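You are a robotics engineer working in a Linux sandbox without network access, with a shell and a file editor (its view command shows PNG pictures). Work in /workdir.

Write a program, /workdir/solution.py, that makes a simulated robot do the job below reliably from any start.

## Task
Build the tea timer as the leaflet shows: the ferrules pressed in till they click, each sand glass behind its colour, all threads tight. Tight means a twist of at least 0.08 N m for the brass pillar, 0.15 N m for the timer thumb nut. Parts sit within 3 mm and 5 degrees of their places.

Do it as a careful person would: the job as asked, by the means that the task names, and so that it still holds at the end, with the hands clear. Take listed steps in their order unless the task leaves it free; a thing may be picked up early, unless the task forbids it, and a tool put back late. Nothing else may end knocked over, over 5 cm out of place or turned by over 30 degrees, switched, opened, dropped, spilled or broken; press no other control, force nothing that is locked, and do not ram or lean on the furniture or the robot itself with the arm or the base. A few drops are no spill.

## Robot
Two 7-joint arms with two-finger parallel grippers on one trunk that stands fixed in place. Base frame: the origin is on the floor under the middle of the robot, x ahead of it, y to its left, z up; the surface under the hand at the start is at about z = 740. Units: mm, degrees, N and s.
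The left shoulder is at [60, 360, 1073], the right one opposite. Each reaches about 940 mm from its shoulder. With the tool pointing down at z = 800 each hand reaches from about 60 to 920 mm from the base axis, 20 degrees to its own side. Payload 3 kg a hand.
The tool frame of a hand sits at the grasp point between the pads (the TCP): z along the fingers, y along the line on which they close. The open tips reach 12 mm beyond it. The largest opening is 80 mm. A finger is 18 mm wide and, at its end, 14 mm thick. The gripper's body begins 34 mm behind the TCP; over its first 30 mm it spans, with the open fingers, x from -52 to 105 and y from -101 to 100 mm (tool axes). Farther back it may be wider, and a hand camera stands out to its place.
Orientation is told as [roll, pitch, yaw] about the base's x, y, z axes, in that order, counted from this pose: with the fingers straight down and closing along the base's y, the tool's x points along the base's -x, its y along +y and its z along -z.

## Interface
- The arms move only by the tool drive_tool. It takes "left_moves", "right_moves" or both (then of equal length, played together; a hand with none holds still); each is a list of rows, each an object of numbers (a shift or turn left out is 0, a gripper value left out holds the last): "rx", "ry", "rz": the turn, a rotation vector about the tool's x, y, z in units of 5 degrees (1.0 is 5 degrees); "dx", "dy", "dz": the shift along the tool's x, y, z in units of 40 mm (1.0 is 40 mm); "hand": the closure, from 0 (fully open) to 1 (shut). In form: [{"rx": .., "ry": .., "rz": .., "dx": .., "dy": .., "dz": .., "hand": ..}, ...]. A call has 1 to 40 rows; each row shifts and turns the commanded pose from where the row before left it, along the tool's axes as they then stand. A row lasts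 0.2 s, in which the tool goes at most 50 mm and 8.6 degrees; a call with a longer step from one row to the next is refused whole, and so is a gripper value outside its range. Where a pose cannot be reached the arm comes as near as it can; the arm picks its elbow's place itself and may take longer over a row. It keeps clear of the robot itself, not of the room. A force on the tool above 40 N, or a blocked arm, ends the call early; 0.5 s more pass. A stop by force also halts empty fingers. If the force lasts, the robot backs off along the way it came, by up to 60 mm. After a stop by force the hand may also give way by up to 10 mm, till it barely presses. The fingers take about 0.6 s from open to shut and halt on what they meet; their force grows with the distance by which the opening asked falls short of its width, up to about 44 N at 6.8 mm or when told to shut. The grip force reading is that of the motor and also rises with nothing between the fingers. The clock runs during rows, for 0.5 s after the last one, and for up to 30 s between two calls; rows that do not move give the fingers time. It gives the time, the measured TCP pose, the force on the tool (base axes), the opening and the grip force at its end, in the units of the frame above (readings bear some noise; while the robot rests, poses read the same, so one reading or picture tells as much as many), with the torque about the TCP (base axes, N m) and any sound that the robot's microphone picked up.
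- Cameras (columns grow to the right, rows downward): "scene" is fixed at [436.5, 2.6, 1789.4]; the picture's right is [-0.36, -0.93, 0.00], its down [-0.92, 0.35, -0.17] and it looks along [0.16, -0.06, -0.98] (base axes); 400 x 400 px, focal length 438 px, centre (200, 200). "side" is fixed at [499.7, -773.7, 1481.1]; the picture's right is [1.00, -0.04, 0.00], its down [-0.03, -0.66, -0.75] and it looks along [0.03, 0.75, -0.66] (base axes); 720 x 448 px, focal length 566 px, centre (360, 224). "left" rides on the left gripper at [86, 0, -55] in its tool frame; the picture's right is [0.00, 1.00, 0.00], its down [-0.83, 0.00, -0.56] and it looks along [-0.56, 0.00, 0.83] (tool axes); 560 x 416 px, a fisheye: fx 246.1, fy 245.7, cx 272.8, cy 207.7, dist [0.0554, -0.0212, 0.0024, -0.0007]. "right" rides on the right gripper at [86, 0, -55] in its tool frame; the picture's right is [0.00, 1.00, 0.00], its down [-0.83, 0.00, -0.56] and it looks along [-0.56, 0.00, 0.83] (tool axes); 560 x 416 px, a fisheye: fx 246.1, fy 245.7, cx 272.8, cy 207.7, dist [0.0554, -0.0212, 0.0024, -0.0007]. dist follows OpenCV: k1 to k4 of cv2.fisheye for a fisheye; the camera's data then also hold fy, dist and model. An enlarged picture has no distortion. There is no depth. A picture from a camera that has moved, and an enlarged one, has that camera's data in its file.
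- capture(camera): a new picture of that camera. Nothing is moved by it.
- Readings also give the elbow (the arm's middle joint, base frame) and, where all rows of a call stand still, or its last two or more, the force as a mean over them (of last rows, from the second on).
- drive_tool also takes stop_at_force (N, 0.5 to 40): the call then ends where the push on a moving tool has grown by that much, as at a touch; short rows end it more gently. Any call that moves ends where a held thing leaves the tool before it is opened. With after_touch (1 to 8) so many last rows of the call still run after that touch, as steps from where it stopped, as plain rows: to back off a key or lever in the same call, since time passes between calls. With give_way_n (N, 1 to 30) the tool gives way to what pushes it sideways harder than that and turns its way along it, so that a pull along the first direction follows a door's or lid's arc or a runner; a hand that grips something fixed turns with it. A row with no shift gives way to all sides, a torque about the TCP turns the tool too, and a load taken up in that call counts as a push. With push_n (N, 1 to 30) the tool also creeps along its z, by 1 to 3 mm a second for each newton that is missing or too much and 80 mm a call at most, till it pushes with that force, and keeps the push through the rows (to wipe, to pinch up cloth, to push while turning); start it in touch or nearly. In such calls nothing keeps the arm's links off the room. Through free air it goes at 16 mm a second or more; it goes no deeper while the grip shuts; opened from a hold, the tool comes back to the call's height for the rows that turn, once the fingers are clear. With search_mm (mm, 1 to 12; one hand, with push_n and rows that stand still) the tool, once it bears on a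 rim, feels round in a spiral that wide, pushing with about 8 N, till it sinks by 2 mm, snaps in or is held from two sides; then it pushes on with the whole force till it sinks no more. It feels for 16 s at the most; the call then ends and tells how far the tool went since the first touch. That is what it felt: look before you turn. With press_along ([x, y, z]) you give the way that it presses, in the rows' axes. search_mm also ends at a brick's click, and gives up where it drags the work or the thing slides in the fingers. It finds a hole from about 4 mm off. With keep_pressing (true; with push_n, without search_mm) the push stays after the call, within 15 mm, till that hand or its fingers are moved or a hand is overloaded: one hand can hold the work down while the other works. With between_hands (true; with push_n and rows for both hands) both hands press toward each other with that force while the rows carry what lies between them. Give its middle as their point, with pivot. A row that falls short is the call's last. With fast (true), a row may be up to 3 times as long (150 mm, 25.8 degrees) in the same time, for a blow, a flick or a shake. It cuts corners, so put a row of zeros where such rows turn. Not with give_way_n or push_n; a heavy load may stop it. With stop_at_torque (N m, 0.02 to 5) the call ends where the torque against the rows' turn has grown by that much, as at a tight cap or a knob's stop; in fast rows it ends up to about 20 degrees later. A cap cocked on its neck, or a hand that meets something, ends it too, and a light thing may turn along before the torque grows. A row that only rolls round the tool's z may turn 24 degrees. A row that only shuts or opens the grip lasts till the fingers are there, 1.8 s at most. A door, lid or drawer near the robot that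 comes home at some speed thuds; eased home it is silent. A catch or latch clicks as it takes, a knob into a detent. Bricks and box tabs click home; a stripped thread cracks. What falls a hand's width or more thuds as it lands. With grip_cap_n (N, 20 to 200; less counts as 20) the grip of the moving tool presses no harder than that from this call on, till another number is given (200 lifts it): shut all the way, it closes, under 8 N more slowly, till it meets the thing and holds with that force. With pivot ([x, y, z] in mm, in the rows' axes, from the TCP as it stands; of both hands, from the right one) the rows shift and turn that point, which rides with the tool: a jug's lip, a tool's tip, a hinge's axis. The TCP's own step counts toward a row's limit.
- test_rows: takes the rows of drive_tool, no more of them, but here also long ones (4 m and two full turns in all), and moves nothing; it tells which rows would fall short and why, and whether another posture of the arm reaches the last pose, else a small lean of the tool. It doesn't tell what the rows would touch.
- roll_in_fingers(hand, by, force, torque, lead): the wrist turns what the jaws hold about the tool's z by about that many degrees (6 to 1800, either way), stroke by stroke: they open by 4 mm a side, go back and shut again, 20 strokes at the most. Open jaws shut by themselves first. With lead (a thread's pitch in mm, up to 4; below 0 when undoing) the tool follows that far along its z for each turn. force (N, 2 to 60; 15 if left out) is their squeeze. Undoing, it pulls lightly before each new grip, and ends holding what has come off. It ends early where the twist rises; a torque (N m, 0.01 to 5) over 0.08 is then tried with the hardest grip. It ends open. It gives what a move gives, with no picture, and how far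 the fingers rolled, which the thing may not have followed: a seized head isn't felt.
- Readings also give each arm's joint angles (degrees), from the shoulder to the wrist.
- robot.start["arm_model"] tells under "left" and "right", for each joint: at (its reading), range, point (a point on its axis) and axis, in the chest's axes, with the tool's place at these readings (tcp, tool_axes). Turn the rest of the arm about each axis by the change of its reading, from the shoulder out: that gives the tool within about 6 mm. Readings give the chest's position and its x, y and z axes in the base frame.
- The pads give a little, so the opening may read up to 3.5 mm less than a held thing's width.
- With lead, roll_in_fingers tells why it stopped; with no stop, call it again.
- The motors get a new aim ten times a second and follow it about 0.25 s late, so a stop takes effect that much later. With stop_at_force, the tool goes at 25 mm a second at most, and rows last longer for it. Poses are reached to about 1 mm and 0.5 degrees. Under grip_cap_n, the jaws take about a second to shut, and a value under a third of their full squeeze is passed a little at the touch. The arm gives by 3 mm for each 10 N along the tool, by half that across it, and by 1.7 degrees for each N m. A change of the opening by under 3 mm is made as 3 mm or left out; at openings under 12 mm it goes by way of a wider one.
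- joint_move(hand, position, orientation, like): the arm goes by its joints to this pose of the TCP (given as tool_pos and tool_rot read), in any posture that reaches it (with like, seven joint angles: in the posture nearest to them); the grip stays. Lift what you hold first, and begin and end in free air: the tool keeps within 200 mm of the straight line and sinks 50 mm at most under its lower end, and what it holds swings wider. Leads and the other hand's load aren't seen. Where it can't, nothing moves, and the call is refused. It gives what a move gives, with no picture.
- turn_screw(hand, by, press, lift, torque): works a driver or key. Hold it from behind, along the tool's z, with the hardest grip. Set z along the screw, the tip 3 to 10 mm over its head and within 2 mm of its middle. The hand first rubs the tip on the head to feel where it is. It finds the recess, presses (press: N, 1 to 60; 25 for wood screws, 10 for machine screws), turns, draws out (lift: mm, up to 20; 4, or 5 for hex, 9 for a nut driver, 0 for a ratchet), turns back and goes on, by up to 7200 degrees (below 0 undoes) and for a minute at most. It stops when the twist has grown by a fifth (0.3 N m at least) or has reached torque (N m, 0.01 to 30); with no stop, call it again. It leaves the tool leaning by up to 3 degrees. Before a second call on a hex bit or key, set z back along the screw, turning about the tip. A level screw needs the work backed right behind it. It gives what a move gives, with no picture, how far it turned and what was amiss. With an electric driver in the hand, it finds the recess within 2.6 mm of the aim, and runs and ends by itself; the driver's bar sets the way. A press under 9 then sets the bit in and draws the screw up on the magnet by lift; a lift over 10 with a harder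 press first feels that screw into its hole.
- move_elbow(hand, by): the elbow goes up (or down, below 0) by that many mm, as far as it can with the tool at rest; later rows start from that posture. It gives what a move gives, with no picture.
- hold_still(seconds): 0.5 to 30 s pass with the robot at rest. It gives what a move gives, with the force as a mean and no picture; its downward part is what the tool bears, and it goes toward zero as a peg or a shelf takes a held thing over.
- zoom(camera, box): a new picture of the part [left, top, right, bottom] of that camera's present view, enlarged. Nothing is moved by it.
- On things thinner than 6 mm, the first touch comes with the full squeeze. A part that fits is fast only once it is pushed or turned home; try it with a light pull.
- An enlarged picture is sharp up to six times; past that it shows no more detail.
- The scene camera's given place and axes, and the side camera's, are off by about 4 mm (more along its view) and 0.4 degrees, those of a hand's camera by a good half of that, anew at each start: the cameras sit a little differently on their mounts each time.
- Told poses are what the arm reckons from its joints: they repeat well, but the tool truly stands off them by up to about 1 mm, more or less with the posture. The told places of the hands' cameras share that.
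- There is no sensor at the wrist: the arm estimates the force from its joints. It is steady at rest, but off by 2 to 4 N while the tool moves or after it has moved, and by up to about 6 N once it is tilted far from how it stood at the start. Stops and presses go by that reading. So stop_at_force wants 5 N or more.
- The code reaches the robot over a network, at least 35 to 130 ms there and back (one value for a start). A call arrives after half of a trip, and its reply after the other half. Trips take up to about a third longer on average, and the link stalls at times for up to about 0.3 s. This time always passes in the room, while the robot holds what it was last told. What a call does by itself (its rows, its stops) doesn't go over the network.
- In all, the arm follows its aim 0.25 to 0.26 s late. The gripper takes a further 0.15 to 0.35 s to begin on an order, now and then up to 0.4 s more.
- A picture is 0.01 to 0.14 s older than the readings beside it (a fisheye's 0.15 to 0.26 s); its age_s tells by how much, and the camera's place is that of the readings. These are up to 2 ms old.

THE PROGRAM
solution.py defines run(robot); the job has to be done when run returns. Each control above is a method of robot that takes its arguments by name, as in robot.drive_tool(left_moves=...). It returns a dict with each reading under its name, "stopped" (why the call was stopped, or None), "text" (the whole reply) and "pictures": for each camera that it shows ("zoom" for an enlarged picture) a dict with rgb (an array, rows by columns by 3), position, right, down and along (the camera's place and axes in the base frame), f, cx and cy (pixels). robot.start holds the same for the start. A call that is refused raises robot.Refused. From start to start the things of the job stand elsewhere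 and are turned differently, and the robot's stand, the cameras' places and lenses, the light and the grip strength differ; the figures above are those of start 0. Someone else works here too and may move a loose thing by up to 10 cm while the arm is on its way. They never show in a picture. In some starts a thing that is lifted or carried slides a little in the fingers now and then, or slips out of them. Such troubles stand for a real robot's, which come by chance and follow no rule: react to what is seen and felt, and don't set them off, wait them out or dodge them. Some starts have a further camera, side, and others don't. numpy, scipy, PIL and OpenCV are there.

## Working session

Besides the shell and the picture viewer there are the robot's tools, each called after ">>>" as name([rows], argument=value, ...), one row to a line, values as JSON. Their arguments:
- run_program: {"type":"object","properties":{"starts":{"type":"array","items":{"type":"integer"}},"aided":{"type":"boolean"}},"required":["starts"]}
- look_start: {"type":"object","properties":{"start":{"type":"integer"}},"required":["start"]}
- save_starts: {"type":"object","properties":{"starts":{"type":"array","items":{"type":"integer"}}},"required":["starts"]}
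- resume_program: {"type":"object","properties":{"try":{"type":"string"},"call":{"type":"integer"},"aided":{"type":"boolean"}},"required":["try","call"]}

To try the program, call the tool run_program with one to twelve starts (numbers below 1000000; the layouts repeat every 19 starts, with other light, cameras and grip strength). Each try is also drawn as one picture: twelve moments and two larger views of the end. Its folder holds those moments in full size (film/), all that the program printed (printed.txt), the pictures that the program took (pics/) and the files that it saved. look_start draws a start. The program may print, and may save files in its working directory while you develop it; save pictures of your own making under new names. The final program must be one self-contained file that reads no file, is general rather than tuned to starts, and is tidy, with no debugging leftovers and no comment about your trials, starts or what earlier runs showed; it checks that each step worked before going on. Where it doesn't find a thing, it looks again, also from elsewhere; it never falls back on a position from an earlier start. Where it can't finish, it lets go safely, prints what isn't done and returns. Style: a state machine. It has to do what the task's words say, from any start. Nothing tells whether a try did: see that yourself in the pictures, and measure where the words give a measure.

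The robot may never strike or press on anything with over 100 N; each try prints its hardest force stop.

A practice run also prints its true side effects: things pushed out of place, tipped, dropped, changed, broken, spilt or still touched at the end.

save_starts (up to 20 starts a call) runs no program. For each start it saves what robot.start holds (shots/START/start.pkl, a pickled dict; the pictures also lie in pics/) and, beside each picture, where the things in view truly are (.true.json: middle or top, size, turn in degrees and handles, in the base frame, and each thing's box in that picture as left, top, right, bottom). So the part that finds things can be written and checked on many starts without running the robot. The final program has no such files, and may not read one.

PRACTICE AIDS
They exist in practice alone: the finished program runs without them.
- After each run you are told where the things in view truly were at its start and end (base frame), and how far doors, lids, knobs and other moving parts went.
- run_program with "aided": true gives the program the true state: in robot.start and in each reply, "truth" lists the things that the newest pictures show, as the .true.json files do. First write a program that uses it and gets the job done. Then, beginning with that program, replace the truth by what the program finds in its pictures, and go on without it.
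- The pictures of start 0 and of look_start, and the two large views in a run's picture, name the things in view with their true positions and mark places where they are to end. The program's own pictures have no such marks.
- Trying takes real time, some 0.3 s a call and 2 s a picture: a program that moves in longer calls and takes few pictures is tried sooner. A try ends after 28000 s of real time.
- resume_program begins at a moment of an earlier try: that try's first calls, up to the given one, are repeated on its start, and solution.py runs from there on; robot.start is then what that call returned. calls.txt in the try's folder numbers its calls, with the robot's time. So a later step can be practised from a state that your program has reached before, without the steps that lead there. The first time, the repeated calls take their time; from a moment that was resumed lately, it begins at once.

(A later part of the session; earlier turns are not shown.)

```bash
cd /workdir; ls; ls dev src; cat dev/log.sh; wc -l src/*.py; dev/log.sh 031_start8 | head -150
```

```text
dev
pics
runs
shots
solution.py
src
src_v1
start0
view
dev:
b1.py
b2.py
bf.py
common.py
drop.py
drop2.py
drop3.py
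e1.py
e2.py
e3.py
e4.py
e5.py
e6.py
ex1.py
ex2.py
ex3.py
ex4.py
f1.py
flip.py
h1.py
h2.py
h3.py
i1.py
i2.py
kin.py
lay.py
ld.py
lib.py
log.sh
m.py
mk.sh
mont.py
n1.py
n2.py
p1.py
p2.py
p3.py
r1.py
r2.py
r3.py
s1.py
show.py
sol.py
sub.py
sv1.py
sv2.py
sv3.py
sv4.py
sv5.py
t1.py
t2.py
times.sh
v1.py
v2.py
v3.py
v4.py
v5.py
vis.py
w1.py
w2.py
w3.py
x1.py

src:
a_head.py
b_vision.py
c_kit.py
d_arm.py
e_plan.py
f_job.py
mk.sh
z_debug.py
#!/bin/bash
sed -E 's/ +/ /g; s/_seen//; s/\[ /[/g; s/ TRUE\[([-0-9]+)\.0, ([-0-9]+)\.0, ([-0-9]+)\.0\]/ T(\1,\2,\3)/; s/ z[0-9.]+ yaw[-0-9.]+ tilt/ t/; s/ lean 0 hd [-0-9.]+//; s/([0-9]{3}\.[0-9])[0-9]/\1/g; s/stopped in row [0-9]+ \([a-z]+ hand\): //; s/\(the readings[^[]*//' /workdir/runs/$1/log.txt
   57 src/a_head.py
  248 src/b_vision.py
  443 src/c_kit.py
  195 src/d_arm.py
  332 src/e_plan.py
  507 src/f_job.py
  111 src/z_debug.py
 1893 total
/workdir/runs/031_start8
 #23 29s survey: base(655,104) bar(545,-146) pilla(757,-182) pilla(779,-258) ferru(645,205) ferru(481,142) ferru(581,254) green(740,287) red g(717,338) yello(762,236) nut(823,37) nut(723,-56) board(768,-220) holde(740,287) leafl(990,100) cpu16
 #49 calibrate: [0.86 1.62 0.91 0.03 0.02 -0.01] rms 0.14 [653.9 106.8 ] 2.3 T(654,107,756) t0
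 #76 calibrate: [-1.9 2.15 2.65 -0.1 -0.01 -0.02] rms 0.16 [654.4 106.1] 2.8 T(654,107,756) t0
 #76 132s calibrate: CHOOSE
 #76 132s choose: bar 0 left cost 0 angles [0. 0. -72.36] open 50
 #79 base: [654.3 106.2] 2.59 sc1.00 T(654,107,756) z740.0 yaw2.0
 #83 standing: bar mid[544.0 -144.6 747.6] z740.1 T(543,-144,747) t0 sc0.84
 #83 hollows False 0.012 white [5.23 0.18 0.08]
>> find flipped=False
 #101 201 drive p[464.1, -58.7, 753.8] F[0.7, 1.0, 3.5] gap 35.7 TOUCH row 30 
 #102 202 drive p[464.3, -58.9, 753.7] F[0.0, 1.5, 4.8] gap 35.7 TOUCH row 4 
 #104 205s set_down: [420. -60. 740.] [0.1 0.2 0.1]
 #104 205s choose: EXAMINE
 #117 examine_views: bar mid[418.6 -59.61 746.8] z739.4 lean 1 hd -0.1 sc0.72
>> choose: no bar is seen within reach
 #142 263s survey: base(654,106) pilla(757,-182) pilla(779,-258) ferru(645,205) ferru(481,142) ferru(581,254) green(740,287) red g(717,338) yello(762,236) nut(823,37) nut(723,-56) board(768,-220) holde(740,287) bar(419,-59) leafl(990,120) cpu7
 #142 263s calibrate: CHOOSE
 #142 263s choose: bar 0 left cost 0 angles [0. 0. 0.52] open 50
 #145 base: [654.5 106.0] 2.58 sc1.00
 #149 standing: bar mid[419.0 -59.92 747.2] z739.7 sc0.94
 #149 hollows True 0.474 white [5.23 0.18 0.08]
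>> find flipped=True
 #167 332 drive p[375.8, -59.5, 753.6] F[0.5, 0.0, 2.3] gap 35.7 TOUCH row 30 
 #168 333 drive p[375.7, -59.6, 753.6] F[-0.5, 0.1, 1.7] gap 35.7 TOUCH row 3 
 #170 336s set_down: [420. -60. 740.] [0.1 -0.2 0.3]
 #170 336s choose: EXAMINE
 #183 examine_views: bar mid[419.4 -60.42 746.7] z739.3 T(419,-60,747) t0 sc0.69
>> choose: no bar is seen within reach
 #208 391s survey: base(655,106) pilla(757,-182) pilla(779,-258) ferru(645,205) ferru(481,142) ferru(581,254) green(740,287) red g(717,338) yello(762,236) nut(823,37) nut(723,-56) board(768,-220) holde(740,287) bar(420,-59) leafl(990,120) cpu6
 #208 391s calibrate: CHOOSE
 #208 391s choose: bar 0 left cost 0 angles [0. 0. -0.15] open 50
 #211 base: [655.2 105.7] 2.59 sc0.96 T(654,107,756) z740.0 yaw2.0
 #216 standing: bar mid[420.1 -60.75 747.6 ] z740.1 T(419,-60,747) t0 sc0.85
 #216 hollows False 0.034 white [5.23 0.18 0.08]
>> find flipped=False
 #219 417 drive p[420.3, -61.1, 752.8] F[-1.2, 0.7, 0.3] gap 35.7 the force on the tool passed its limit at 40 N 
 #225 436 drive p[420.9, -80.5, 752.3] F[-0.3, 1.2, 1.7] gap 36.0 TOUCH row 32 
 #227 439s set_down: [420. -80. 740.] [0. 0. -0.]
>> TEST OK
 #227 439s choose: FINISH
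>> the tea timer is built
>> END t=449 undone 0 surveys 3 mem 248MB
```

```bash
cd /workdir; cat src/a_head.py src/e_plan.py
```

```text
"""Builds the tea timer: pillars, ferrules, sand glasses, bar and thumb nuts.

All lengths are in mm, angles in degrees, and places in the robot's base frame.
"""
import enum
import itertools
import math
from dataclasses import dataclass

import cv2
import numpy as np
from scipy.ndimage import gaussian_filter1d
from scipy.optimize import least_squares
from scipy.spatial.transform import Rotation

UP = np.array([0.0, 0.0, 1.0])
TOOL_DOWN = np.diag([-1.0, 1.0, -1.0])
TABLE = 740.0
WORK_AREA = np.array([[260.0, -560.0], [940.0, 560.0]])


def unit(v):
    return v / np.linalg.norm(v, axis=-1, keepdims=True)


def at_height(p, z):
    return np.array([p[0], p[1], z], float)


def apart(a, b):
    """Level distance between two points."""
    return math.hypot(a[0] - b[0], a[1] - b[1])


def wrap(angle, period=360.0):
    return (angle + period / 2) % period - period / 2


def turn(vector):
    """Rotation matrix of a rotation vector in degrees."""
    return Rotation.from_rotvec(vector, degrees=True).as_matrix()


def turn_vector(matrix):
    return Rotation.from_matrix(matrix).as_rotvec(degrees=True)


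def about_z(angle):
    return turn(np.multiply.outer(angle, UP))


def heading(v):
    return math.degrees(math.atan2(v[1], v[0]))


def grid(*axes):
    return np.stack(np.meshgrid(*axes, indexing="ij"), -1).reshape(-1, len(axes))


# ---------------------------------------------------------------- planning

UPPER_ARM, FOREARM = 327.0, 393.0
LEAST_REACH, EASY_REACH, FULL_REACH = 235.0, 665.0, 702.0  # from the shoulder to the wrist
BASE_REACH = 840.0   # an arm works on the base only if that stands this near to its shoulder
FINGER_PLAY = 14.0   # how much wider than a part the fingers open round it
TIP_ROOM = 17.5      # the least height of a tilted hand's TCP above what the part lies on
LOOK_RISE = 75.0     # how far above its grip a standing part is looked at
HOVER = 15.0         # how far above its slot a held part waits while the base is looked at
CARRY_HEIGHT = 903.0  # the hand and what it holds travel above this
SOCKET_GRIP = 60.5   # the opening at which the fingertips fit into the outer sockets
EASY_GRASP = 12.0    # below this cost, a grasp has room to spare
TIGHT_SPOT = 30.0    # a cost above this calls for another way
BY_WAY_OF_TABLE = 200.0  # the cost of a grasp with which a part can only be moved, not fitted


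def hand_boxes(opening):
    """The hand as boxes (low and high corner) in the tool's axes."""
    boxes = [[(-52, -16, -82), (-30, 16, -45)], [(72, -14, -86), (112, 14, -48)],
             [(28, -5, -100), (80, 5, -68)], [(-48, -48, -260), (48, 48, -110)]]
    for x, low, high in ((20, -50, -34), (24, -70, -50), (29, -115, -70)):
        boxes.append([(-x, -102, low), (x, 102, high)])
    y = opening / 2
    for width, low, high in ((14, -5, 12), (20, -11, -5), (27, -34, -11)):
        boxes += [[(-9, y, low), (9, y + width, high)], [(-9, -y - width, low), (9, -y, high)]]
    return np.array(boxes, float)


def hand_depth(axes, opening):
    """How far the hand reaches below its TCP."""
    return -(hand_boxes(opening) * axes[..., None, None, 2, :]).min(-2).sum(-1).min(-1)


def cloud(things):
    """Points of the room that things take. What lies under a raised part counts too: a hand cannot come down to it."""
    return np.vstack([np.zeros((0, 3))] + [
        thing.points() - depth * UP for thing in things
        for depth in np.arange(0, max(thing.place[2] - 770, 1) if thing.kind.grip else 1, 14.0)])


def crowding(places, axes, opening, obstacles):
    """For each pose of the hand, a cost of being near things; infinite for touching them."""
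    spread = 150 + np.ptp(places, axis=0).max() + 130 * np.abs(axes[:, :2, 2]).max()
    near = obstacles[np.linalg.norm((obstacles - places.mean(0))[:, :2], axis=1) < spread]
    local = (near[near[:, 2] > places[:, 2].min() - 60] - places[:, None]) @ axes
    cost = np.where(places[:, 2] - hand_depth(axes, opening) < TABLE + 0.5, np.inf, 0.0)
    for low, high in hand_boxes(opening):
        outside = np.maximum(np.abs(local - (low + high) / 2) - (high - low) / 2, 0)
        gap = np.sqrt((outside ** 2).sum(-1).min(-1, initial=1e4))
        cost += np.where(gap < 2.0, np.inf, 12 * np.exp(-gap / 4))
    return cost


def straining(arm, places, axes, yaws):
    """For each pose, a cost of being near the arm's limits or like one that failed; infinite beyond the limits."""
    out = places - arm.shoulder
    x, y, z = np.einsum("nij,ni->jn", axes, out)
    along, across = z - 207, np.hypot(x, y) - 88  # from the shoulder to the wrist
    distance = np.hypot(along, across)
    spread = np.arccos(np.minimum((distance ** 2 + FOREARM ** 2 - UPPER_ARM ** 2) / (2 * FOREARM * distance), 1))
    bend = np.degrees(np.arctan2(across, along) - spread) - 12  # of the sixth joint, with the elbow up
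    roughly = yaws - np.degrees(np.arctan2(out[:, 1], out[:, 0]))
    wrist = arm.sign * (roughly + wrap(np.degrees(np.arctan2(-y, -x)) - roughly))
    allowed = (distance < FULL_REACH) & (distance > LEAST_REACH) & (wrist > -192) & (wrist < 102)
    cost = np.maximum(distance - EASY_REACH, 0) / 8 + np.abs(wrist + 20) / 300
    cost += 5 * (1 + axes[:, 2, 2]) * np.maximum(20 - bend, 0)  # a tilted hand on a straight wrist winds the arm up
    for place, yaw in arm.setbacks:
        cost += 24 * (np.linalg.norm((places - place)[:, :2], axis=1) < 25) * (np.abs(wrap(yaws - yaw)) < 25)
    return np.where(allowed, cost, np.inf)


def hiding(places, axes, targets, obstacles):
    """For each pose of the hand, a cost of the targets that its camera cannot see."""
    eyes, count = places + axes @ [86.0, 0.0, -55.0], 0
    for target in targets:
        near = obstacles - target
        near = near[(near[:, 2] > 3) & (np.linalg.norm(near, axis=1) < 220)]
        along = unit(eyes - target) @ near.T
        count = count + ((along > 0) & ((near ** 2).sum(1) - along ** 2 < 10.0 ** 2)).any(1)
    return 1.5 * count ** 2


@dataclass
class Hold:
    """How a part sits in a hand: its foot and its axes, in the tool's axes."""
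    foot: np.ndarray
    axes: np.ndarray

    @classmethod
    def planned(cls, kind, tilt=0.0, shift=0.0):
        level = tool_axes([0, -tilt, 0])
        return cls(-np.array([shift, 0, kind.grip]) @ level, level.T)

    def poses(self, thing, yaws):
        """The tool's places and axes that hold the part as `thing` stands, at about these yaws."""
        spin = yaws - thing.yaw
        if thing.kind.period:
            spin = spin - wrap(spin, thing.kind.period)
        axes = thing.axes @ about_z(spin) @ self.axes.T
        return thing.place - axes @ self.foot, axes

    def pose(self, thing, yaw):
        place, axes = self.poses(thing, yaw)
        return place, tool_angles(axes, yaw)


@dataclass
class Plan:
    """An arm's pose and opening for taking hold of a thing, and the hold that comes of it."""
    cost: float
    arm: Arm
    thing: Thing
    hold: Hold
    place: np.ndarray
    angles: np.ndarray
    opening: float

    def follow(self, thing):
        """Moves the grasp to where the thing has turned out to be."""
        self.thing.place, self.thing.axes = thing.place, thing.axes
        self.place, self.angles = self.hold.pose(thing, self.angles[2])


def plan_hold(arm, hold, thing, others, looks=(), play=FINGER_PLAY):
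    """The best way for an arm to hold `thing` where it stands; its cost is infinite if there is none.

    Each of the `looks` is a rise of the hand, points to be seen from there, and further things in the way.
    """
    period, opening, obstacles = thing.kind.period, thing.kind.width + play, cloud(others)
    yaws = thing.yaw + (np.arange(-3, 4) * period if period else np.arange(-460, 461, 5.0))
    places, axes = hold.poses(thing, yaws)
    cost = straining(arm, places, axes, yaws) + 3 * overexposed(arm.white)
    able = np.isfinite(cost)
    if able.any():
        cost[able] += crowding(places[able], axes[able], opening, obstacles)
        for rise, sights, screens in looks:
            cost[able] += hiding(places[able] + rise * UP, axes[able], sights, np.vstack([obstacles, cloud(screens)]))
    return Plan(cost.min(), arm, thing, hold, *hold.pose(thing, yaws[cost.argmin()]), opening)


def plan_slot(arm, hold, step, base, others):
    """The best way to hold a part in its slot, with the dots in view on the way down."""
    looks = [(height - step.landed, base.to_room(DOT_PLACES), [step.on(base, height)] * (step.name != "bar"))
             for height in (CARRY_HEIGHT, step.entry + HOVER)]
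    plan = plan_hold(arm, hold, step.on(base, step.landed), others, looks)
    plan.cost += 0 if apart(arm.shoulder, base.place) < BASE_REACH else math.inf
    return plan


def cheapest(plans):
    return min((plan for plan in plans if plan.cost < math.inf), key=lambda plan: plan.cost, default=None)


def plan_pick(arms, parts, around, onward=lambda plan, others: 0.0):
    """The best of these parts to take, with arm and grasp; or None. The tool tilts only if it has to.

    `onward` gives the cost of what is to follow a grasp.
    """
    plans, easy = [], False
    for play, tilt in itertools.product((FINGER_PLAY, 7), (0, 12, -12, 22, -22, 32, -32)):
        for thing, arm in itertools.product(parts, arms):
            others = [t for t in around if t is not thing]
            for shift in (0, 25, -25, 50, -50) if thing.kind.period else (0,):
                hold = Hold.planned(thing.kind, tilt, shift)
                plan = plan_hold(arm, hold, thing, others, [(LOOK_RISE, thing.middle[None], [])], play)
                own = plan.cost + abs(tilt) / 4 + abs(shift) / 8 + 2 * (FINGER_PLAY - play)
                if own < min((p.cost for p in plans), default=math.inf):
                    plan.cost = own + onward(plan, others)
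                    plans.append(plan)
                    easy = easy or own < EASY_GRASP and plan.cost < TIGHT_SPOT
        if easy:
            break
    return cheapest(plans)


def plan_transfer(arms, step, base, loose, fitted):
    """The best part, arm and grasp for a step, or None."""
    parts = [thing for thing in loose if thing.name == step.name]
    parts = [thing for thing in parts if thing.examined] or parts  # a stray one may be in the way
    return plan_pick(arms, parts, loose + [base] + fitted,
                     lambda plan, others: min(plan_slot(plan.arm, plan.hold, step, base, others).cost, BY_WAY_OF_TABLE))


def plan_early_pick(arms, steps, base, loose):
    """A grasp for a low part that the growing timer would shut in before its turn comes; or None."""
    around = loose + [base] + [step.on(base) for step in steps if step.done]
    coming = [step.on(base) for step in steps if not step.done]
    for thing in loose:
        before = list(itertools.takewhile(lambda part: part.name != thing.name, coming))
        if before and thing.kind.grip and not thing.kind.slender and apart(thing.place, base.place) < 200:
            now, later = plan_pick(arms, [thing], around), plan_pick(arms, [thing], around + before)
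            if now and (later is None or later.cost > now.cost + EASY_GRASP):
                return now
    return None


def plan_visit(arms, step, base, others):
    """The best way to work on a part in its slot from straight above, or None; earlier arms come first."""
    part = step.on(base, step.landed)
    top = part.to_room(part.kind.height * UP)
    sights = np.vstack([base.to_room(DOT_PLACES), top])
    handle = Thing("nut", top, part.axes) if part.kind.period else part  # the bar is only looked at, from any side
    plans = [plan_hold(arm, Hold.planned(handle.kind), handle, others, [(LOOK_RISE, sights, [part])])
             for arm in arms if apart(arm.shoulder, base.place) < BASE_REACH]
    for rank, plan in enumerate(plans):
        plan.cost += 1.5 * rank
    return cheapest(plans)


def rescue_ways(thing):
    """Yaw and tilt of a hand that takes a fallen part, the swing that then rights it (or none), and how far
    along the part from its middle it is taken."""
    kind, along, lean = thing.kind, heading(thing.axes[:, 2]), thing.lean
    all_round = np.arange(0, 360, 15.0)
    if kind.slender:
        swing, yaws, shifts = min(lean, 100), (along, along + 180), (0, -18, 18, -36, 36)
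        ways = [(along, more - swing / 2, swing, kind.grip - kind.height / 2) for more in (0, -5, 5)]
    else:
        swing, yaws, shifts = min(lean, 74), along + all_round, (0,)
        ways = [way for yaw in (all_round if lean > 170 else [along])
                for way in ((yaw, -swing * 50 / 74, swing, 0), (yaw + 180, swing * 24 / 74, -swing, 0))]
    return ways + list(itertools.product(yaws, (0, -20, 20, -35, 35), [0], shifts))


def plan_rescues(arms, thing, others):
    """Ways to right a fallen part, or else to bring it into the open; best first.

    The hold of each tells how the part is to be set down.
    """
    kind, obstacles, plans = thing.kind, cloud(others), []
    body = thing.points() - thing.middle
    for (yaw, tilt, swing, shift), higher, play in itertools.product(rescue_ways(thing), (0, 3, 6), (FINGER_PLAY, 6)):
        axes, stance = tool_axes([0, -tilt, yaw]), tool_axes([0, -tilt - swing, yaw])
        below = (body @ axes @ stance.T)[:, 2].min()
        before, after = TIP_ROOM + body[:, 2].min() + higher, TIP_ROOM + below
        cos, sin = math.cos(math.radians(swing)), math.sin(math.radians(swing))
        offset = shift * thing.axes[:, 2]
        offset[2] = max(offset[2], before, after * cos) if swing else max(offset[2] + higher, before)
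        if swing and not kind.slender:
            offset += max(after - offset[2] * cos, 0) / sin * about_z(yaw)[:, 0]
        place, yaws = thing.middle + offset, wrap(yaw) + np.array([-360, 0, 360])
        opening = np.ptp(body @ axes[:, 1]) + play
        cost = crowding(place[None], axes[None], opening, obstacles)[0] + 4 * higher + 2 * (FINGER_PLAY - play)
        if not swing:
            askew = yaw - heading(thing.axes[:, 2])
            cost += 60 + abs(tilt) / 4 + abs(shift) / 5 + abs(wrap(askew, 180)) / 10 + abs(wrap(askew)) / 30
        hold = Hold(below * stance[2] - offset @ axes, stance.T @ about_z(yaw))
        for arm in arms:
            strain = straining(arm, np.tile(place, (3, 1)), np.tile(axes, (3, 1, 1)), yaws)
            angles = np.array([0, -tilt, yaws[strain.argmin()]])
            plans.append(Plan(cost + strain.min() + apart(arm.shoulder, place) / 100,
                              arm, thing, hold, place, angles, opening))
    return sorted((plan for plan in plans if plan.cost < math.inf), key=lambda plan: plan.cost)


def plan_rests(arms, arm, hold, name, others):
    """Ways to set a held part down on the open table, within easy reach of both arms; best first."""
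    kind, obstacles = KINDS[name], cloud(others)[:, :2]
    options = []
    for x, y, yaw in grid(np.arange(420, 701, 20.0), np.arange(-340, 341, 20.0), np.arange(0, kind.period or 1, 30.0)):
        thing = Thing(name, np.array([x, y, TABLE]), about_z(yaw), unsure=True)
        line = thing.to_room(np.outer((-1, -0.5, 0, 0.5, 1), [kind.points[:, 0].max(), 0, 0]))[:, None, :2]
        room = np.linalg.norm(obstacles - line, axis=-1).min()
        near, far = apart(arm.shoulder, thing.place), max(apart(a.shoulder, thing.place) for a in arms)
        if room > 35:
            options.append((max(abs(near - 520) - 60, 0) / 3 + max(far - 700, 0) / 4 - min(room, 110), thing))
    for spare, (_, thing) in itertools.product((3, 12, 30), sorted(options, key=lambda option: option[0])[:40]):
        plan = plan_hold(arm, hold, Thing(name, thing.place + spare * UP, thing.axes), others)
        if plan.cost < TIGHT_SPOT:
            plan.thing, plan.place = thing, plan.place - spare * UP
            yield plan


def can_build(arms, steps, base, loose):
    """Whether every step has room and reach, with the base standing there."""
    loose, fitted = [thing for thing in loose if not thing.unsure], []
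    for step in steps:
        if not plan_visit(arms, step, base, loose + [base] + fitted):
            return False
        if any(thing.name == step.name for thing in loose):
            plan = plan_transfer(arms, step, base, loose, fitted)
            if plan is None or plan.cost > TIGHT_SPOT + 8:
                return False
            loose.remove(plan.thing)
        fitted.append(step.on(base))
    return True


def plan_base_move(arms, steps, base, loose):
    """The nearest place for the base at which the timer can be built.

    Returns the arm, its yaw, the base at its new place and how high to lift it; or None.
    """
    obstacles = cloud(loose)
    moves = grid(np.arange(-240, 100, 12.0), np.arange(-204, 205, 12.0), np.arange(-90, 91, 10.0))
    studs = STUDS @ about_z(base.yaw + moves[:, 2]).transpose(0, 2, 1) + (base.place + moves * [1, 1, 0])[:, None]
    reach = np.min([np.linalg.norm((studs - arm.shoulder)[..., :2], axis=-1) for arm in arms], axis=0)
    moves = moves[reach.max(1) < 765]
    moves = moves[np.argsort(np.hypot(moves[:, 0], moves[:, 1]) + 2 * np.abs(moves[:, 2]))]

    def moved(move):
        return Thing("base", base.place + [move[0], move[1], 0], about_z(move[2]) @ base.axes)

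    def top_under(thing, margin):
        local = np.abs((obstacles - thing.place) @ thing.axes)
        return obstacles[(local[:, :2] < np.add((98, 40), margin)).all(1), 2].max(initial=TABLE)

    options = []
    for move in (m for m in moves if top_under(moved(m), 14) == TABLE):
        way = [moved(move * share) for share in np.linspace(0, 1, 9)]
        lift = max(top_under(thing, 5) for thing in way[1:]) - TABLE + 6
        places = np.array([thing.to_room(np.array([0, SLOT_LINE, 27.0])) for thing in way])
        for arm, side in itertools.product(arms, (-270, -90, 90, 270)) if lift < 32 else ():
            yaws = base.yaw + side + np.linspace(0, move[2], 9)
            axes = about_z(yaws) @ TOOL_DOWN
            cost = straining(arm, places, axes, yaws).max()
            if cost < math.inf:
                cost += crowding(places, axes, SOCKET_GRIP, obstacles).max()
                cost += math.hypot(*move[:2]) + 2 * abs(move[2]) + 40 * (lift > 6)
            if cost < math.inf:
                options.append((cost, arm, yaws[0], way[-1], lift))
        if len(options) > 400:
            break
    tried = []
    for _, arm, yaw, goal, lift in sorted(options, key=lambda option: option[0]):
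        if len(tried) < 12 and all(np.abs(goal.to_room(STUDS) - studs).max() > 20 for studs in tried):
            if can_build(arms, steps, goal, loose):
                return arm, yaw, goal, lift
            tried.append(goal.to_room(STUDS))
    return None
```

```bash
cd /workdir; cat src/f_job.py; cat dev/flip.py
```

```text
# ---------------------------------------------------------------- the job

class State(enum.Enum):
    SURVEY = enum.auto()
    CALIBRATE = enum.auto()
    MOVE_BASE = enum.auto()
    CHOOSE = enum.auto()
    EXAMINE = enum.auto()
    RESCUE = enum.auto()
    FIND = enum.auto()
    GRASP = enum.auto()
    TURN_OVER = enum.auto()
    SET_ASIDE = enum.auto()
    ALIGN = enum.auto()
    INSERT = enum.auto()
    INSPECT = enum.auto()
    SCREW = enum.auto()
    PRESS = enum.auto()
    RECOVER = enum.auto()
    FINISH = enum.auto()
    END = enum.auto()


SURVEY_SPOTS = ((430, 260), (680, 300), (600, 40))
MEETING = np.array([580.0, 0.0, 1025.0])  # where one hand passes the bar to the other
MOST_TROUBLES = 10  # in one step of the leaflet
MOST_STATES = 120   # in one step of the leaflet
# Where a part is tried beside its slot's middle, along the tool's x and y. The camera is least sure of x.
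BESIDE = sorted(grid(np.arange(-3, 4.0), 0.9 * np.arange(-2, 3)), key=lambda p: math.hypot(p[0], 1.5 * p[1]))[1:21]


class Builder:
    """The state machine: each state is a method that returns the next state."""

    def __init__(self, robot):
        self.robot = robot
        self.arms = [Arm(robot, side) for side in ("right", "left")]
        self.steps = leaflet_steps()
        self.base, self.loose, self.shunned = None, [], []
        self.arm = self.plan = self.hold = self.stray = None
        self.surveys = self.base_moves = self.troubles = self.states = self.misses = self.clicks = 0
        self.fastened = self.in_slot = self.flipped = False

    def run(self):
        state = State.SURVEY
        while state is not State.END:
            self.states += 1
            try:
                following = getattr(self, state.name.lower())()
            except (Trouble, self.robot.Refused) as trouble:
                print(f"{state.name.lower()}: {trouble}")
                self.troubles += 1
                following = State.RECOVER
            given_up = self.troubles > MOST_TROUBLES or self.states > MOST_STATES
            state = State.END if state is State.FINISH else State.FINISH if given_up else following

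    # What is known

    @property
    def step(self):
        return next((step for step in self.steps if not step.done), None)

    def fitted(self, base=None):
        return [step.on(base or self.base) for step in self.steps if step.done]

    def others(self, thing=None):
        return [t for t in self.loose if t is not thing] + [self.base] + self.fitted()

    def held(self):
        arm = self.arm
        return Thing(self.plan.thing.name, arm.place + arm.axes @ self.hold.foot, arm.axes @ self.hold.axes)

    def carry_height(self, angles):
        """The TCP's height at which the hand and its load pass over everything while turning to these angles."""
        path = tool_axes(np.linspace(self.arm.angles, angles, 5))
        depth = hand_depth(path, self.arm.gap).max()
        if self.hold is not None:
            depth = max(depth, -(path[:, 2] @ self.hold.foot).min())
        return CARRY_HEIGHT + depth

    # Shared moves

    def use(self, arm):
        """Gives the table to one arm."""
        if self.arm not in (None, arm):
            self.arm.park()
        self.arm = arm

    def go_above(self, place, angles, opening=None):
        self.arm.travel(at_height(place, max(place[2], self.carry_height(angles))), angles, opening)

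    def look_at_plan(self):
        """Brings the open hand to where its camera sees the planned grasp."""
        plan = self.plan
        self.use(plan.arm)
        self.go_above(plan.place + LOOK_RISE * UP, plan.angles, plan.opening)
        self.arm.lower(plan.place + LOOK_RISE * UP)

    def look_all_round(self, thing):
        """Close views of a thing from four sides."""
        tour = [(max(CLEAR_HEIGHT, thing.middle[2] + 150), wrist) for wrist in (95, 5, -85, -175)]
        return self.arm.look_round(thing.points(), thing.kind.range + 6, tour, stand_off=64)

    def close_in(self):
        """Brings the open hand down round the thing of the plan."""
        self.arm.lower(self.plan.place + 32 * UP, self.plan.angles)
        self.arm.lower(self.plan.place)

    def lift(self):
        self.loose = [thing for thing in self.loose if thing is not self.plan.thing]
        self.arm.rise(self.arm.place[2] + 26, step=4)
        self.arm.rise(self.carry_height(self.arm.angles), step=20)

    def bring(self, part, yaw):
        """Brings the held part down to stand as `part` does; the second move makes up for the first one's error."""
        arm = self.arm
        place, angles = self.hold.pose(part, yaw)
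        arm.lower(place + 5.5 * UP, angles)
        arm.lower(arm.place + part.place - self.held().place, arm.angles)

    def check_grip(self):
        if abs(self.arm.gap - self.plan.thing.kind.width) > 2.2:
            raise Trouble(f"the {self.plan.thing.name} is not in the fingers")

    def let_go(self, play=FINGER_PLAY):
        self.arm.fingers(self.arm.gap + play)
        self.hold = None

    def set_down(self):
        """Stands the held part on the open table."""
        arm, self.in_slot = self.arm, False
        arm.rise(self.carry_height(arm.angles), step=15)
        for plan in plan_rests(self.arms, arm, self.hold, self.plan.thing.name, self.others()):
            above = at_height(plan.place, self.carry_height(plan.angles))
            if arm.reaches((above, plan.angles), (plan.place, plan.angles)):
                self.go_above(plan.place, plan.angles)
                arm.lower(plan.place + 42 * UP)
                arm.land(plan.place[2] - 1)
                self.let_go(24)
                self.loose.append(plan.thing)
                arm.setbacks.append((plan.place, plan.angles[2]))
                arm.rise(arm.place[2] + 30, step=6)
                return
        raise Trouble("there is no room to set the part down")

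    def free_hand(self):
        """Sets down or lets go of what the working hand has, and raises it."""
        arm = self.arm
        if arm is not None:
            arm.drive([{}] * 3)
            if self.hold is not None and arm.holds:
                self.set_down()
            elif arm.shut:
                self.let_go()
            self.hold = None
            arm.rise(CLEAR_HEIGHT, step=12)

    def measure_base(self, extra=()):
        """Looks at the base from where the hand is; returns the view, which also holds `extra`."""
        view = self.arm.look(np.vstack([self.base.to_room(DOT_PLACES), *extra]), 18)
        base = base_seen(view, self.base)
        if base is None:
            raise Trouble("the base is not where it was")
        self.base = base
        return view

    def sight_base(self):
        """Measures the base from above the slot with the hand still empty, for a part that will hide the dots."""
        slot = plan_slot(self.plan.arm, self.plan.hold, self.step, self.base, self.others())
        if slot.cost < math.inf:
            self.use(slot.arm)
            self.go_above(slot.place, slot.angles, slot.opening)
            self.measure_base()

    def measure_hold(self):
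        """Looks at how the part sits in the fingers."""
        arm = self.arm
        view = arm.look(self.held().points(), 10)
        part = held_seen(view, self.held())
        if part is None:
            raise Trouble(f"the {self.plan.thing.name} is not seen in the hand")
        self.hold = Hold((part.place - arm.place) @ arm.axes, arm.axes.T @ part.axes)

    # States

    def survey(self):
        """Looks over the table from above, each time from other places."""
        shift = 45 * about_z(self.surveys * 137.0)[:, 0] * bool(self.surveys)
        self.surveys += 1
        for arm in self.arms:
            arm.park()
        views = [View(self.robot.capture(camera="scene")["pictures"]["scene"])]
        for arm in self.arms:
            for x, y in SURVEY_SPOTS:
                arm.go(shift + [x, y * arm.sign, 1010], [0, 0, shift[0] / 2], opening=80)
                views.append(arm.look())
            arm.park()
        self.arm = None
        placed = [step for step in self.steps if step.done or self.in_slot and step is self.step]
        wanted = {name: kind.count - sum(step.name == name for step in placed) for name, kind in KINDS.items()}
        things = find_things(views, wanted, [self.base] + self.loose if self.base else [],
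                             lambda base: [step.on(base) for step in placed], self.shunned)
        if not any(thing.name == "base" for thing in things):
            raise Trouble("the base is not seen")
        self.base = next(thing for thing in things if thing.name == "base")
        self.loose = [thing for thing in things if thing is not self.base]
        return State.CALIBRATE

    def calibrate(self):
        """Finds how the camera sits on each hand that can reach the base, from looks at the dots all round."""
        for arm in sorted(self.arms, key=lambda arm: -apart(arm.shoulder, self.base.place)):
            if not arm.calibrated and apart(arm.shoulder, self.base.place) < BASE_REACH + 5:
                dots, near = self.base.to_room(DOT_PLACES), cloud(self.others())
                near = near[np.linalg.norm((near - dots[1])[:, :2], axis=1) < 170]
                low = np.clip(near[:, 2].max() + 25, 850, CLEAR_HEIGHT)
                self.use(arm)
                views = arm.look_round(dots, 24, [(960, 5), (low, 95), (low, 5), (low, -85), (low, -175), (960, -175)])
                mount, base, error = calibrate(views, self.base)
                if error > 0.5:
                    raise Trouble("the base's dots were not seen clearly")
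                arm.mount, arm.calibrated, self.base = mount, True, base
        if self.in_slot:
            return State.INSPECT
        if self.steps[0].done or self.base_moves >= 3 or can_build(self.arms, self.steps, self.base, self.loose):
            return State.CHOOSE
        return State.MOVE_BASE

    def move_base(self):
        """Lifts the base by its outer sockets to where the arms have room and reach."""
        self.base_moves += 1
        move = plan_base_move(self.arms, self.steps, self.base, self.loose)
        if move is None:
            return State.CHOOSE
        arm, yaw, goal, lift = move
        side, middle = yaw - self.base.yaw, np.array([0, SLOT_LINE, 28.0])
        self.use(arm)
        self.go_above(self.base.to_room(middle), [0, 0, yaw], SOCKET_GRIP)
        arm.lower(self.base.to_room(middle) + 50 * UP)
        self.measure_base()
        grip = self.base.to_room(middle)
        arm.lower(grip + 16 * UP, [0, 0, yaw + wrap(self.base.yaw + side - yaw)])
        arm.lower(grip + 10 * UP)
        arm.feel_down(grip[2] - 4)
        if arm.place[2] > grip[2] + 1:
            raise Trouble("the fingertips missed the sockets")
        arm.go(arm.place + 0.5 * UP)
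        arm.fingers(0)
        height = arm.place[2]
        try:
            if abs(arm.gap - 52.3) > 2.5:
                raise Trouble("the base is not in the fingers")
            arm.rise(height + lift + 4, step=4)
            angles = arm.angles + [0, 0, wrap(goal.yaw - self.base.yaw)]
            arm.move(at_height(goal.to_room(middle), arm.aim[2]), angles, step=5, stop_at_force=12)
        finally:
            arm.move(at_height(arm.place, height - 3), [0, 0, arm.angles[2]], step=1.5, stop_at_force=10)
            arm.fingers(SOCKET_GRIP)
        arm.rise(height + 40, step=10)
        return State.SURVEY

    def choose(self):
        """Sees to stray parts first; then plans the next step of the leaflet."""
        if self.step is None:
            return State.FINISH
        self.stray = next((thing for thing in self.loose if thing.unsure or thing.fallen), None)
        if self.stray:
            return State.EXAMINE if self.stray.unsure else State.RESCUE
        self.plan = (plan_early_pick(self.arms, self.steps, self.base, self.loose)
                     or plan_transfer(self.arms, self.step, self.base, self.loose, self.fitted()))
        if self.plan is None:
            raise Trouble(f"no {self.step.name} is seen within reach")
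        self.misses, self.fastened, self.clicks = 0, False, sum(arm.clicks for arm in self.arms)
        return State.FIND

    def examine(self):
        """Looks at a stray part from all round, to learn how it lies."""
        guess = self.stray
        self.use(min(self.arms, key=lambda arm: apart(arm.shoulder, guess.place)
                     - 80 * arm.calibrated + 200 * overexposed(arm.white)))
        self.loose.remove(guess)
        thing = examine_views(self.look_all_round(guess), guess, self.others())
        if thing is None:
            self.shunned.append(guess.middle)
            raise Trouble(f"no {guess.name} lies where one was thought to be")
        self.loose.append(thing)
        return State.CHOOSE

    def rescue(self):
        """Takes a fallen part with a tilted hand, and sets it down with the hand tilted the other way."""
        thing, others = self.stray, self.others(self.stray)
        firm = [t for t in others if t not in self.loose or t.kind.slender or not t.kind.grip]  # the rest may be nudged
        for plan in (plan_rescues(self.arms, thing, others) or plan_rescues(self.arms, thing, firm))[:30]:
            self.use(plan.arm)
            self.arm.rise(CLEAR_HEIGHT)
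            above = at_height(plan.place, max(plan.place[2] + 32, self.carry_height(plan.angles)))
            if self.arm.reaches((above, plan.angles), (plan.place, plan.angles)):
                break
        else:
            self.loose.remove(thing)
            raise Trouble(f"the fallen {thing.name} cannot be reached")
        self.plan, thing.unsure = plan, True
        self.arm.travel(above, plan.angles, plan.opening)
        self.close_in()
        self.arm.fingers(0, thing.kind.squeeze)
        if not self.arm.holds:
            raise Trouble(f"the fallen {thing.name} is not in the fingers")
        self.hold = plan.hold
        upright = (self.arm.axes @ plan.hold.axes)[:, 2] @ thing.axes[:, 2] > 0.99
        self.lift()
        if upright and thing.kind.slender:
            self.measure_hold()
        self.set_down()
        return State.CHOOSE

    def find(self):
        """Goes above the part and measures where it stands."""
        guess = self.plan.thing
        if guess.name == self.step.name == "bar":
            self.sight_base()
        self.look_at_plan()
        view = self.arm.look(guess.points(), 22)
        thing = standing_seen(view, guess)
        if thing is None:
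            guess.unsure = True
            return State.CHOOSE
        moved, self.flipped = apart(thing.place, guess.place), hollows_up(view, thing)
        self.plan.follow(thing)
        return State.CHOOSE if moved > 9 else State.GRASP

    def grasp(self):
        """Takes the part and lifts it clear."""
        arm, plan = self.arm, self.plan
        self.close_in()
        foot = (plan.thing.place - arm.place) @ arm.axes * [1, 0, 1]
        arm.fingers(0, plan.thing.kind.squeeze)
        self.check_grip()
        self.hold = Hold(foot, plan.hold.axes)
        self.lift()
        self.check_grip()
        if self.flipped:
            return State.TURN_OVER
        return State.ALIGN if plan.thing.name == self.step.name else State.SET_ASIDE

    def turn_over(self):
        """Passes the bar to the other hand, which takes it from the opposite face."""
        free = next(arm for arm in self.arms if arm is not self.arm)
        self.arm.travel(*self.hold.pose(Thing("bar", MEETING, turn([-90 * self.arm.sign, 0, 0])), 0))
        self.check_grip()
        bar = self.held().turned_over()
        along = self.arm.place[0] - bar.place[0]
        hold = Hold.planned(bar.kind, shift=along - math.copysign(45, along))
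        place, angles = hold.pose(bar, 0)
        try:
            free.go(place + 70 * bar.axes[:, 2], angles, opening=60)
            free.lower(place)
            free.fingers(0)
            if abs(free.gap - bar.kind.width) < 2.2:
                self.arm, self.hold, free = free, hold, self.arm
        finally:
            free.fingers(60)
            free.go(free.place - 70 * free.axes[:, 2], free.angles, step=12)
            free.park()
        return State.SET_ASIDE

    def set_aside(self):
        """Puts a part where it can be taken anew when its turn comes."""
        self.check_grip()
        self.set_down()
        return State.CHOOSE

    def align(self):
        """Carries the part above its slot, and measures both."""
        arm, step = self.arm, self.step
        slot = plan_slot(arm, self.hold, step, self.base, self.others())
        if slot.cost == math.inf:
            raise Trouble(f"this arm cannot bring the {step.name} to its slot")
        above, self.plan.angles = step.on(self.base, CARRY_HEIGHT), slot.angles
        if step.name == "bar":
            across = self.base.axes[:, 1]
            above.place += math.copysign(70, (arm.shoulder - above.place) @ across) * across
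        self.go_above(*self.hold.pose(above, slot.angles[2]))
        self.check_grip()
        if step.name != "bar":
            self.measure_base()
        elif not glasses_seen(arm.look(cloud(self.fitted())), self.base):
            raise Trouble("the base is not where it was")
        self.measure_hold()
        self.in_slot = True
        if step.name == "bar":
            self.go_above(*self.hold.pose(step.on(self.base, CARRY_HEIGHT), slot.angles[2]))
        arm.lower(*self.hold.pose(step.on(self.base, step.entry + HOVER), slot.angles[2]))
        if step.name != "bar":  # from so low, the dots are sharper but may be hidden
            self.base = base_seen(arm.look(self.base.to_room(DOT_PLACES), 18), self.base) or self.base
        return State.INSERT

    def insert(self):
        """Lets the part down into its slot; tries again beside it where it stops on the rim."""
        arm, step, yaw = self.arm, self.step, self.plan.angles[2]
        full = step.entry - step.landed
        for beside in [(0, 0)] + BESIDE[self.misses:self.misses + 4]:
            part = step.on(self.base, step.entry + 3.5)
            part.place += about_z(yaw)[:, :2] @ beside
            self.bring(part, yaw)
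            bottom = arm.place[2] - self.held().place[2] + step.landed
            arm.land(bottom)
            self.check_grip()
            if arm.place[2] - bottom < max(full - 3.5, full / 2):
                self.let_go()
                return State.INSPECT
            arm.rise(bottom + full + HOVER, step=4)
        self.misses += 4
        if self.misses >= len(BESIDE):
            raise Trouble(f"the {step.name} does not go into its slot")
        return State.ALIGN

    def inspect(self):
        """Looks at the part in its slot, and decides what it still needs."""
        step = self.step
        plan = plan_visit(sorted(self.arms, key=lambda arm: arm is not self.arm), step, self.base, self.others())
        if plan is None:
            raise Trouble(f"the {step.name}'s slot is out of reach")
        self.plan = plan
        self.look_at_plan()
        views = [self.measure_base([step.on(self.base).points()])]
        part = sunk_seen(views, step, self.base)
        highest = step.home + 2.8 if step.torque and self.fastened else step.landed + 2.5
        if part is None or part.place[2] > highest:
            part = sunk_seen(views + self.look_all_round(step.on(self.base)), step, self.base)
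            self.look_at_plan()
        if part is None:
            self.in_slot = False
            raise Trouble(f"the {step.name} is not in its slot")
        if part.place[2] > step.landed + 2.5 or hollows_up(views[0], part):
            self.in_slot, part.unsure = False, True
            self.loose.append(part)
            return State.CHOOSE
        plan.follow(step.on(self.base, part.place[2]))
        if step.torque and (not self.fastened or part.place[2] > highest):
            return State.SCREW
        if step.home < step.landed and not self.fastened:
            return State.PRESS
        step.done, self.in_slot, self.troubles, self.states = True, False, 0, 0
        for arm in self.arms:
            arm.setbacks.clear()
        print(f"{step.name} fitted")
        return State.CHOOSE

    def screw(self):
        """Turns a pillar or a nut down till it is tight; one that got tight too high is first turned back."""
        arm, step = self.arm, self.step
        self.close_in()
        arm.fingers(0)
        self.check_grip()
        if self.fastened:
            self.troubles += 1
            arm.roll(-540, 2 * step.torque)
        self.fastened, left = False, 360 * (step.landed - step.home + 2.5)
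        while left > 0 and not self.fastened:
            rolled, tight = arm.roll(1800, step.torque)
            left -= max(rolled, 200)
            far_enough = left < 500  # it takes two of three signs: the strokes' stop, their sum, and a test
            self.fastened = tight and far_enough or (tight or far_enough) and arm.twist(step.torque)
        if not self.fastened:
            raise Trouble(f"the {step.name} does not get tight")
        return State.INSPECT

    def press(self):
        """Presses a ferrule with the shut fingertips, harder each time, till it clicks."""
        arm, step = self.arm, self.step
        top = step.on(self.base, step.landed + KINDS[step.name].height + 12).place
        arm.fingers(0)
        arm.lower(top + 32 * UP)
        arm.lower(top + 4 * UP)
        for force, pace in ((25, 1.5), (38, 2.0), (40, 5.0)):
            if not self.fastened:
                arm.feel_down(top[2] - 22, force, pace)
                arm.go(top + 4 * UP, step=5)
            self.fastened = sum(arm.clicks for arm in self.arms) > self.clicks
        if not self.fastened:
            raise Trouble("the ferrule did not click")
        return State.INSPECT

    def recover(self):
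        """Notes where it went wrong and frees the hand, so that the table can be looked over anew."""
        if self.arm is not None:
            self.arm.setbacks.append((self.arm.aim, self.arm.aim_angles[2]))
        self.free_hand()
        return State.SURVEY

    def finish(self):
        """Tells what is left undone, and takes the hands away."""
        undone = [step.name for step in self.steps if not step.done]
        print("not done: " + ", ".join(undone) if undone else "the tea timer is built")
        try:
            self.free_hand()
        except (Trouble, self.robot.Refused):
            self.arm.feel_down(TABLE + TIP_ROOM, step=4)
            self.let_go()
        for arm in self.arms:
            arm.park()
        return State.END


def run(robot):
    Builder(robot).run()

def _setup(b):
    b.steps = [next(s for s in leaflet_steps() if s.name == 'bar')]
    b.base_moves = 3
    st = dict(n=0)
    find = b.find
    def find2():
        r = find()
        if r is State.GRASP:
            print('find flipped', b.flipped) if 0 else print(f'find flipped={b.flipped}')
            st['n'] += 1
            if st['n'] == 1: b.flipped = True
        return r
    def align():
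        b.set_down(); print('TEST OK'); b.steps.pop(0)
        return State.CHOOSE
    b.find, b.align = find2, align
```

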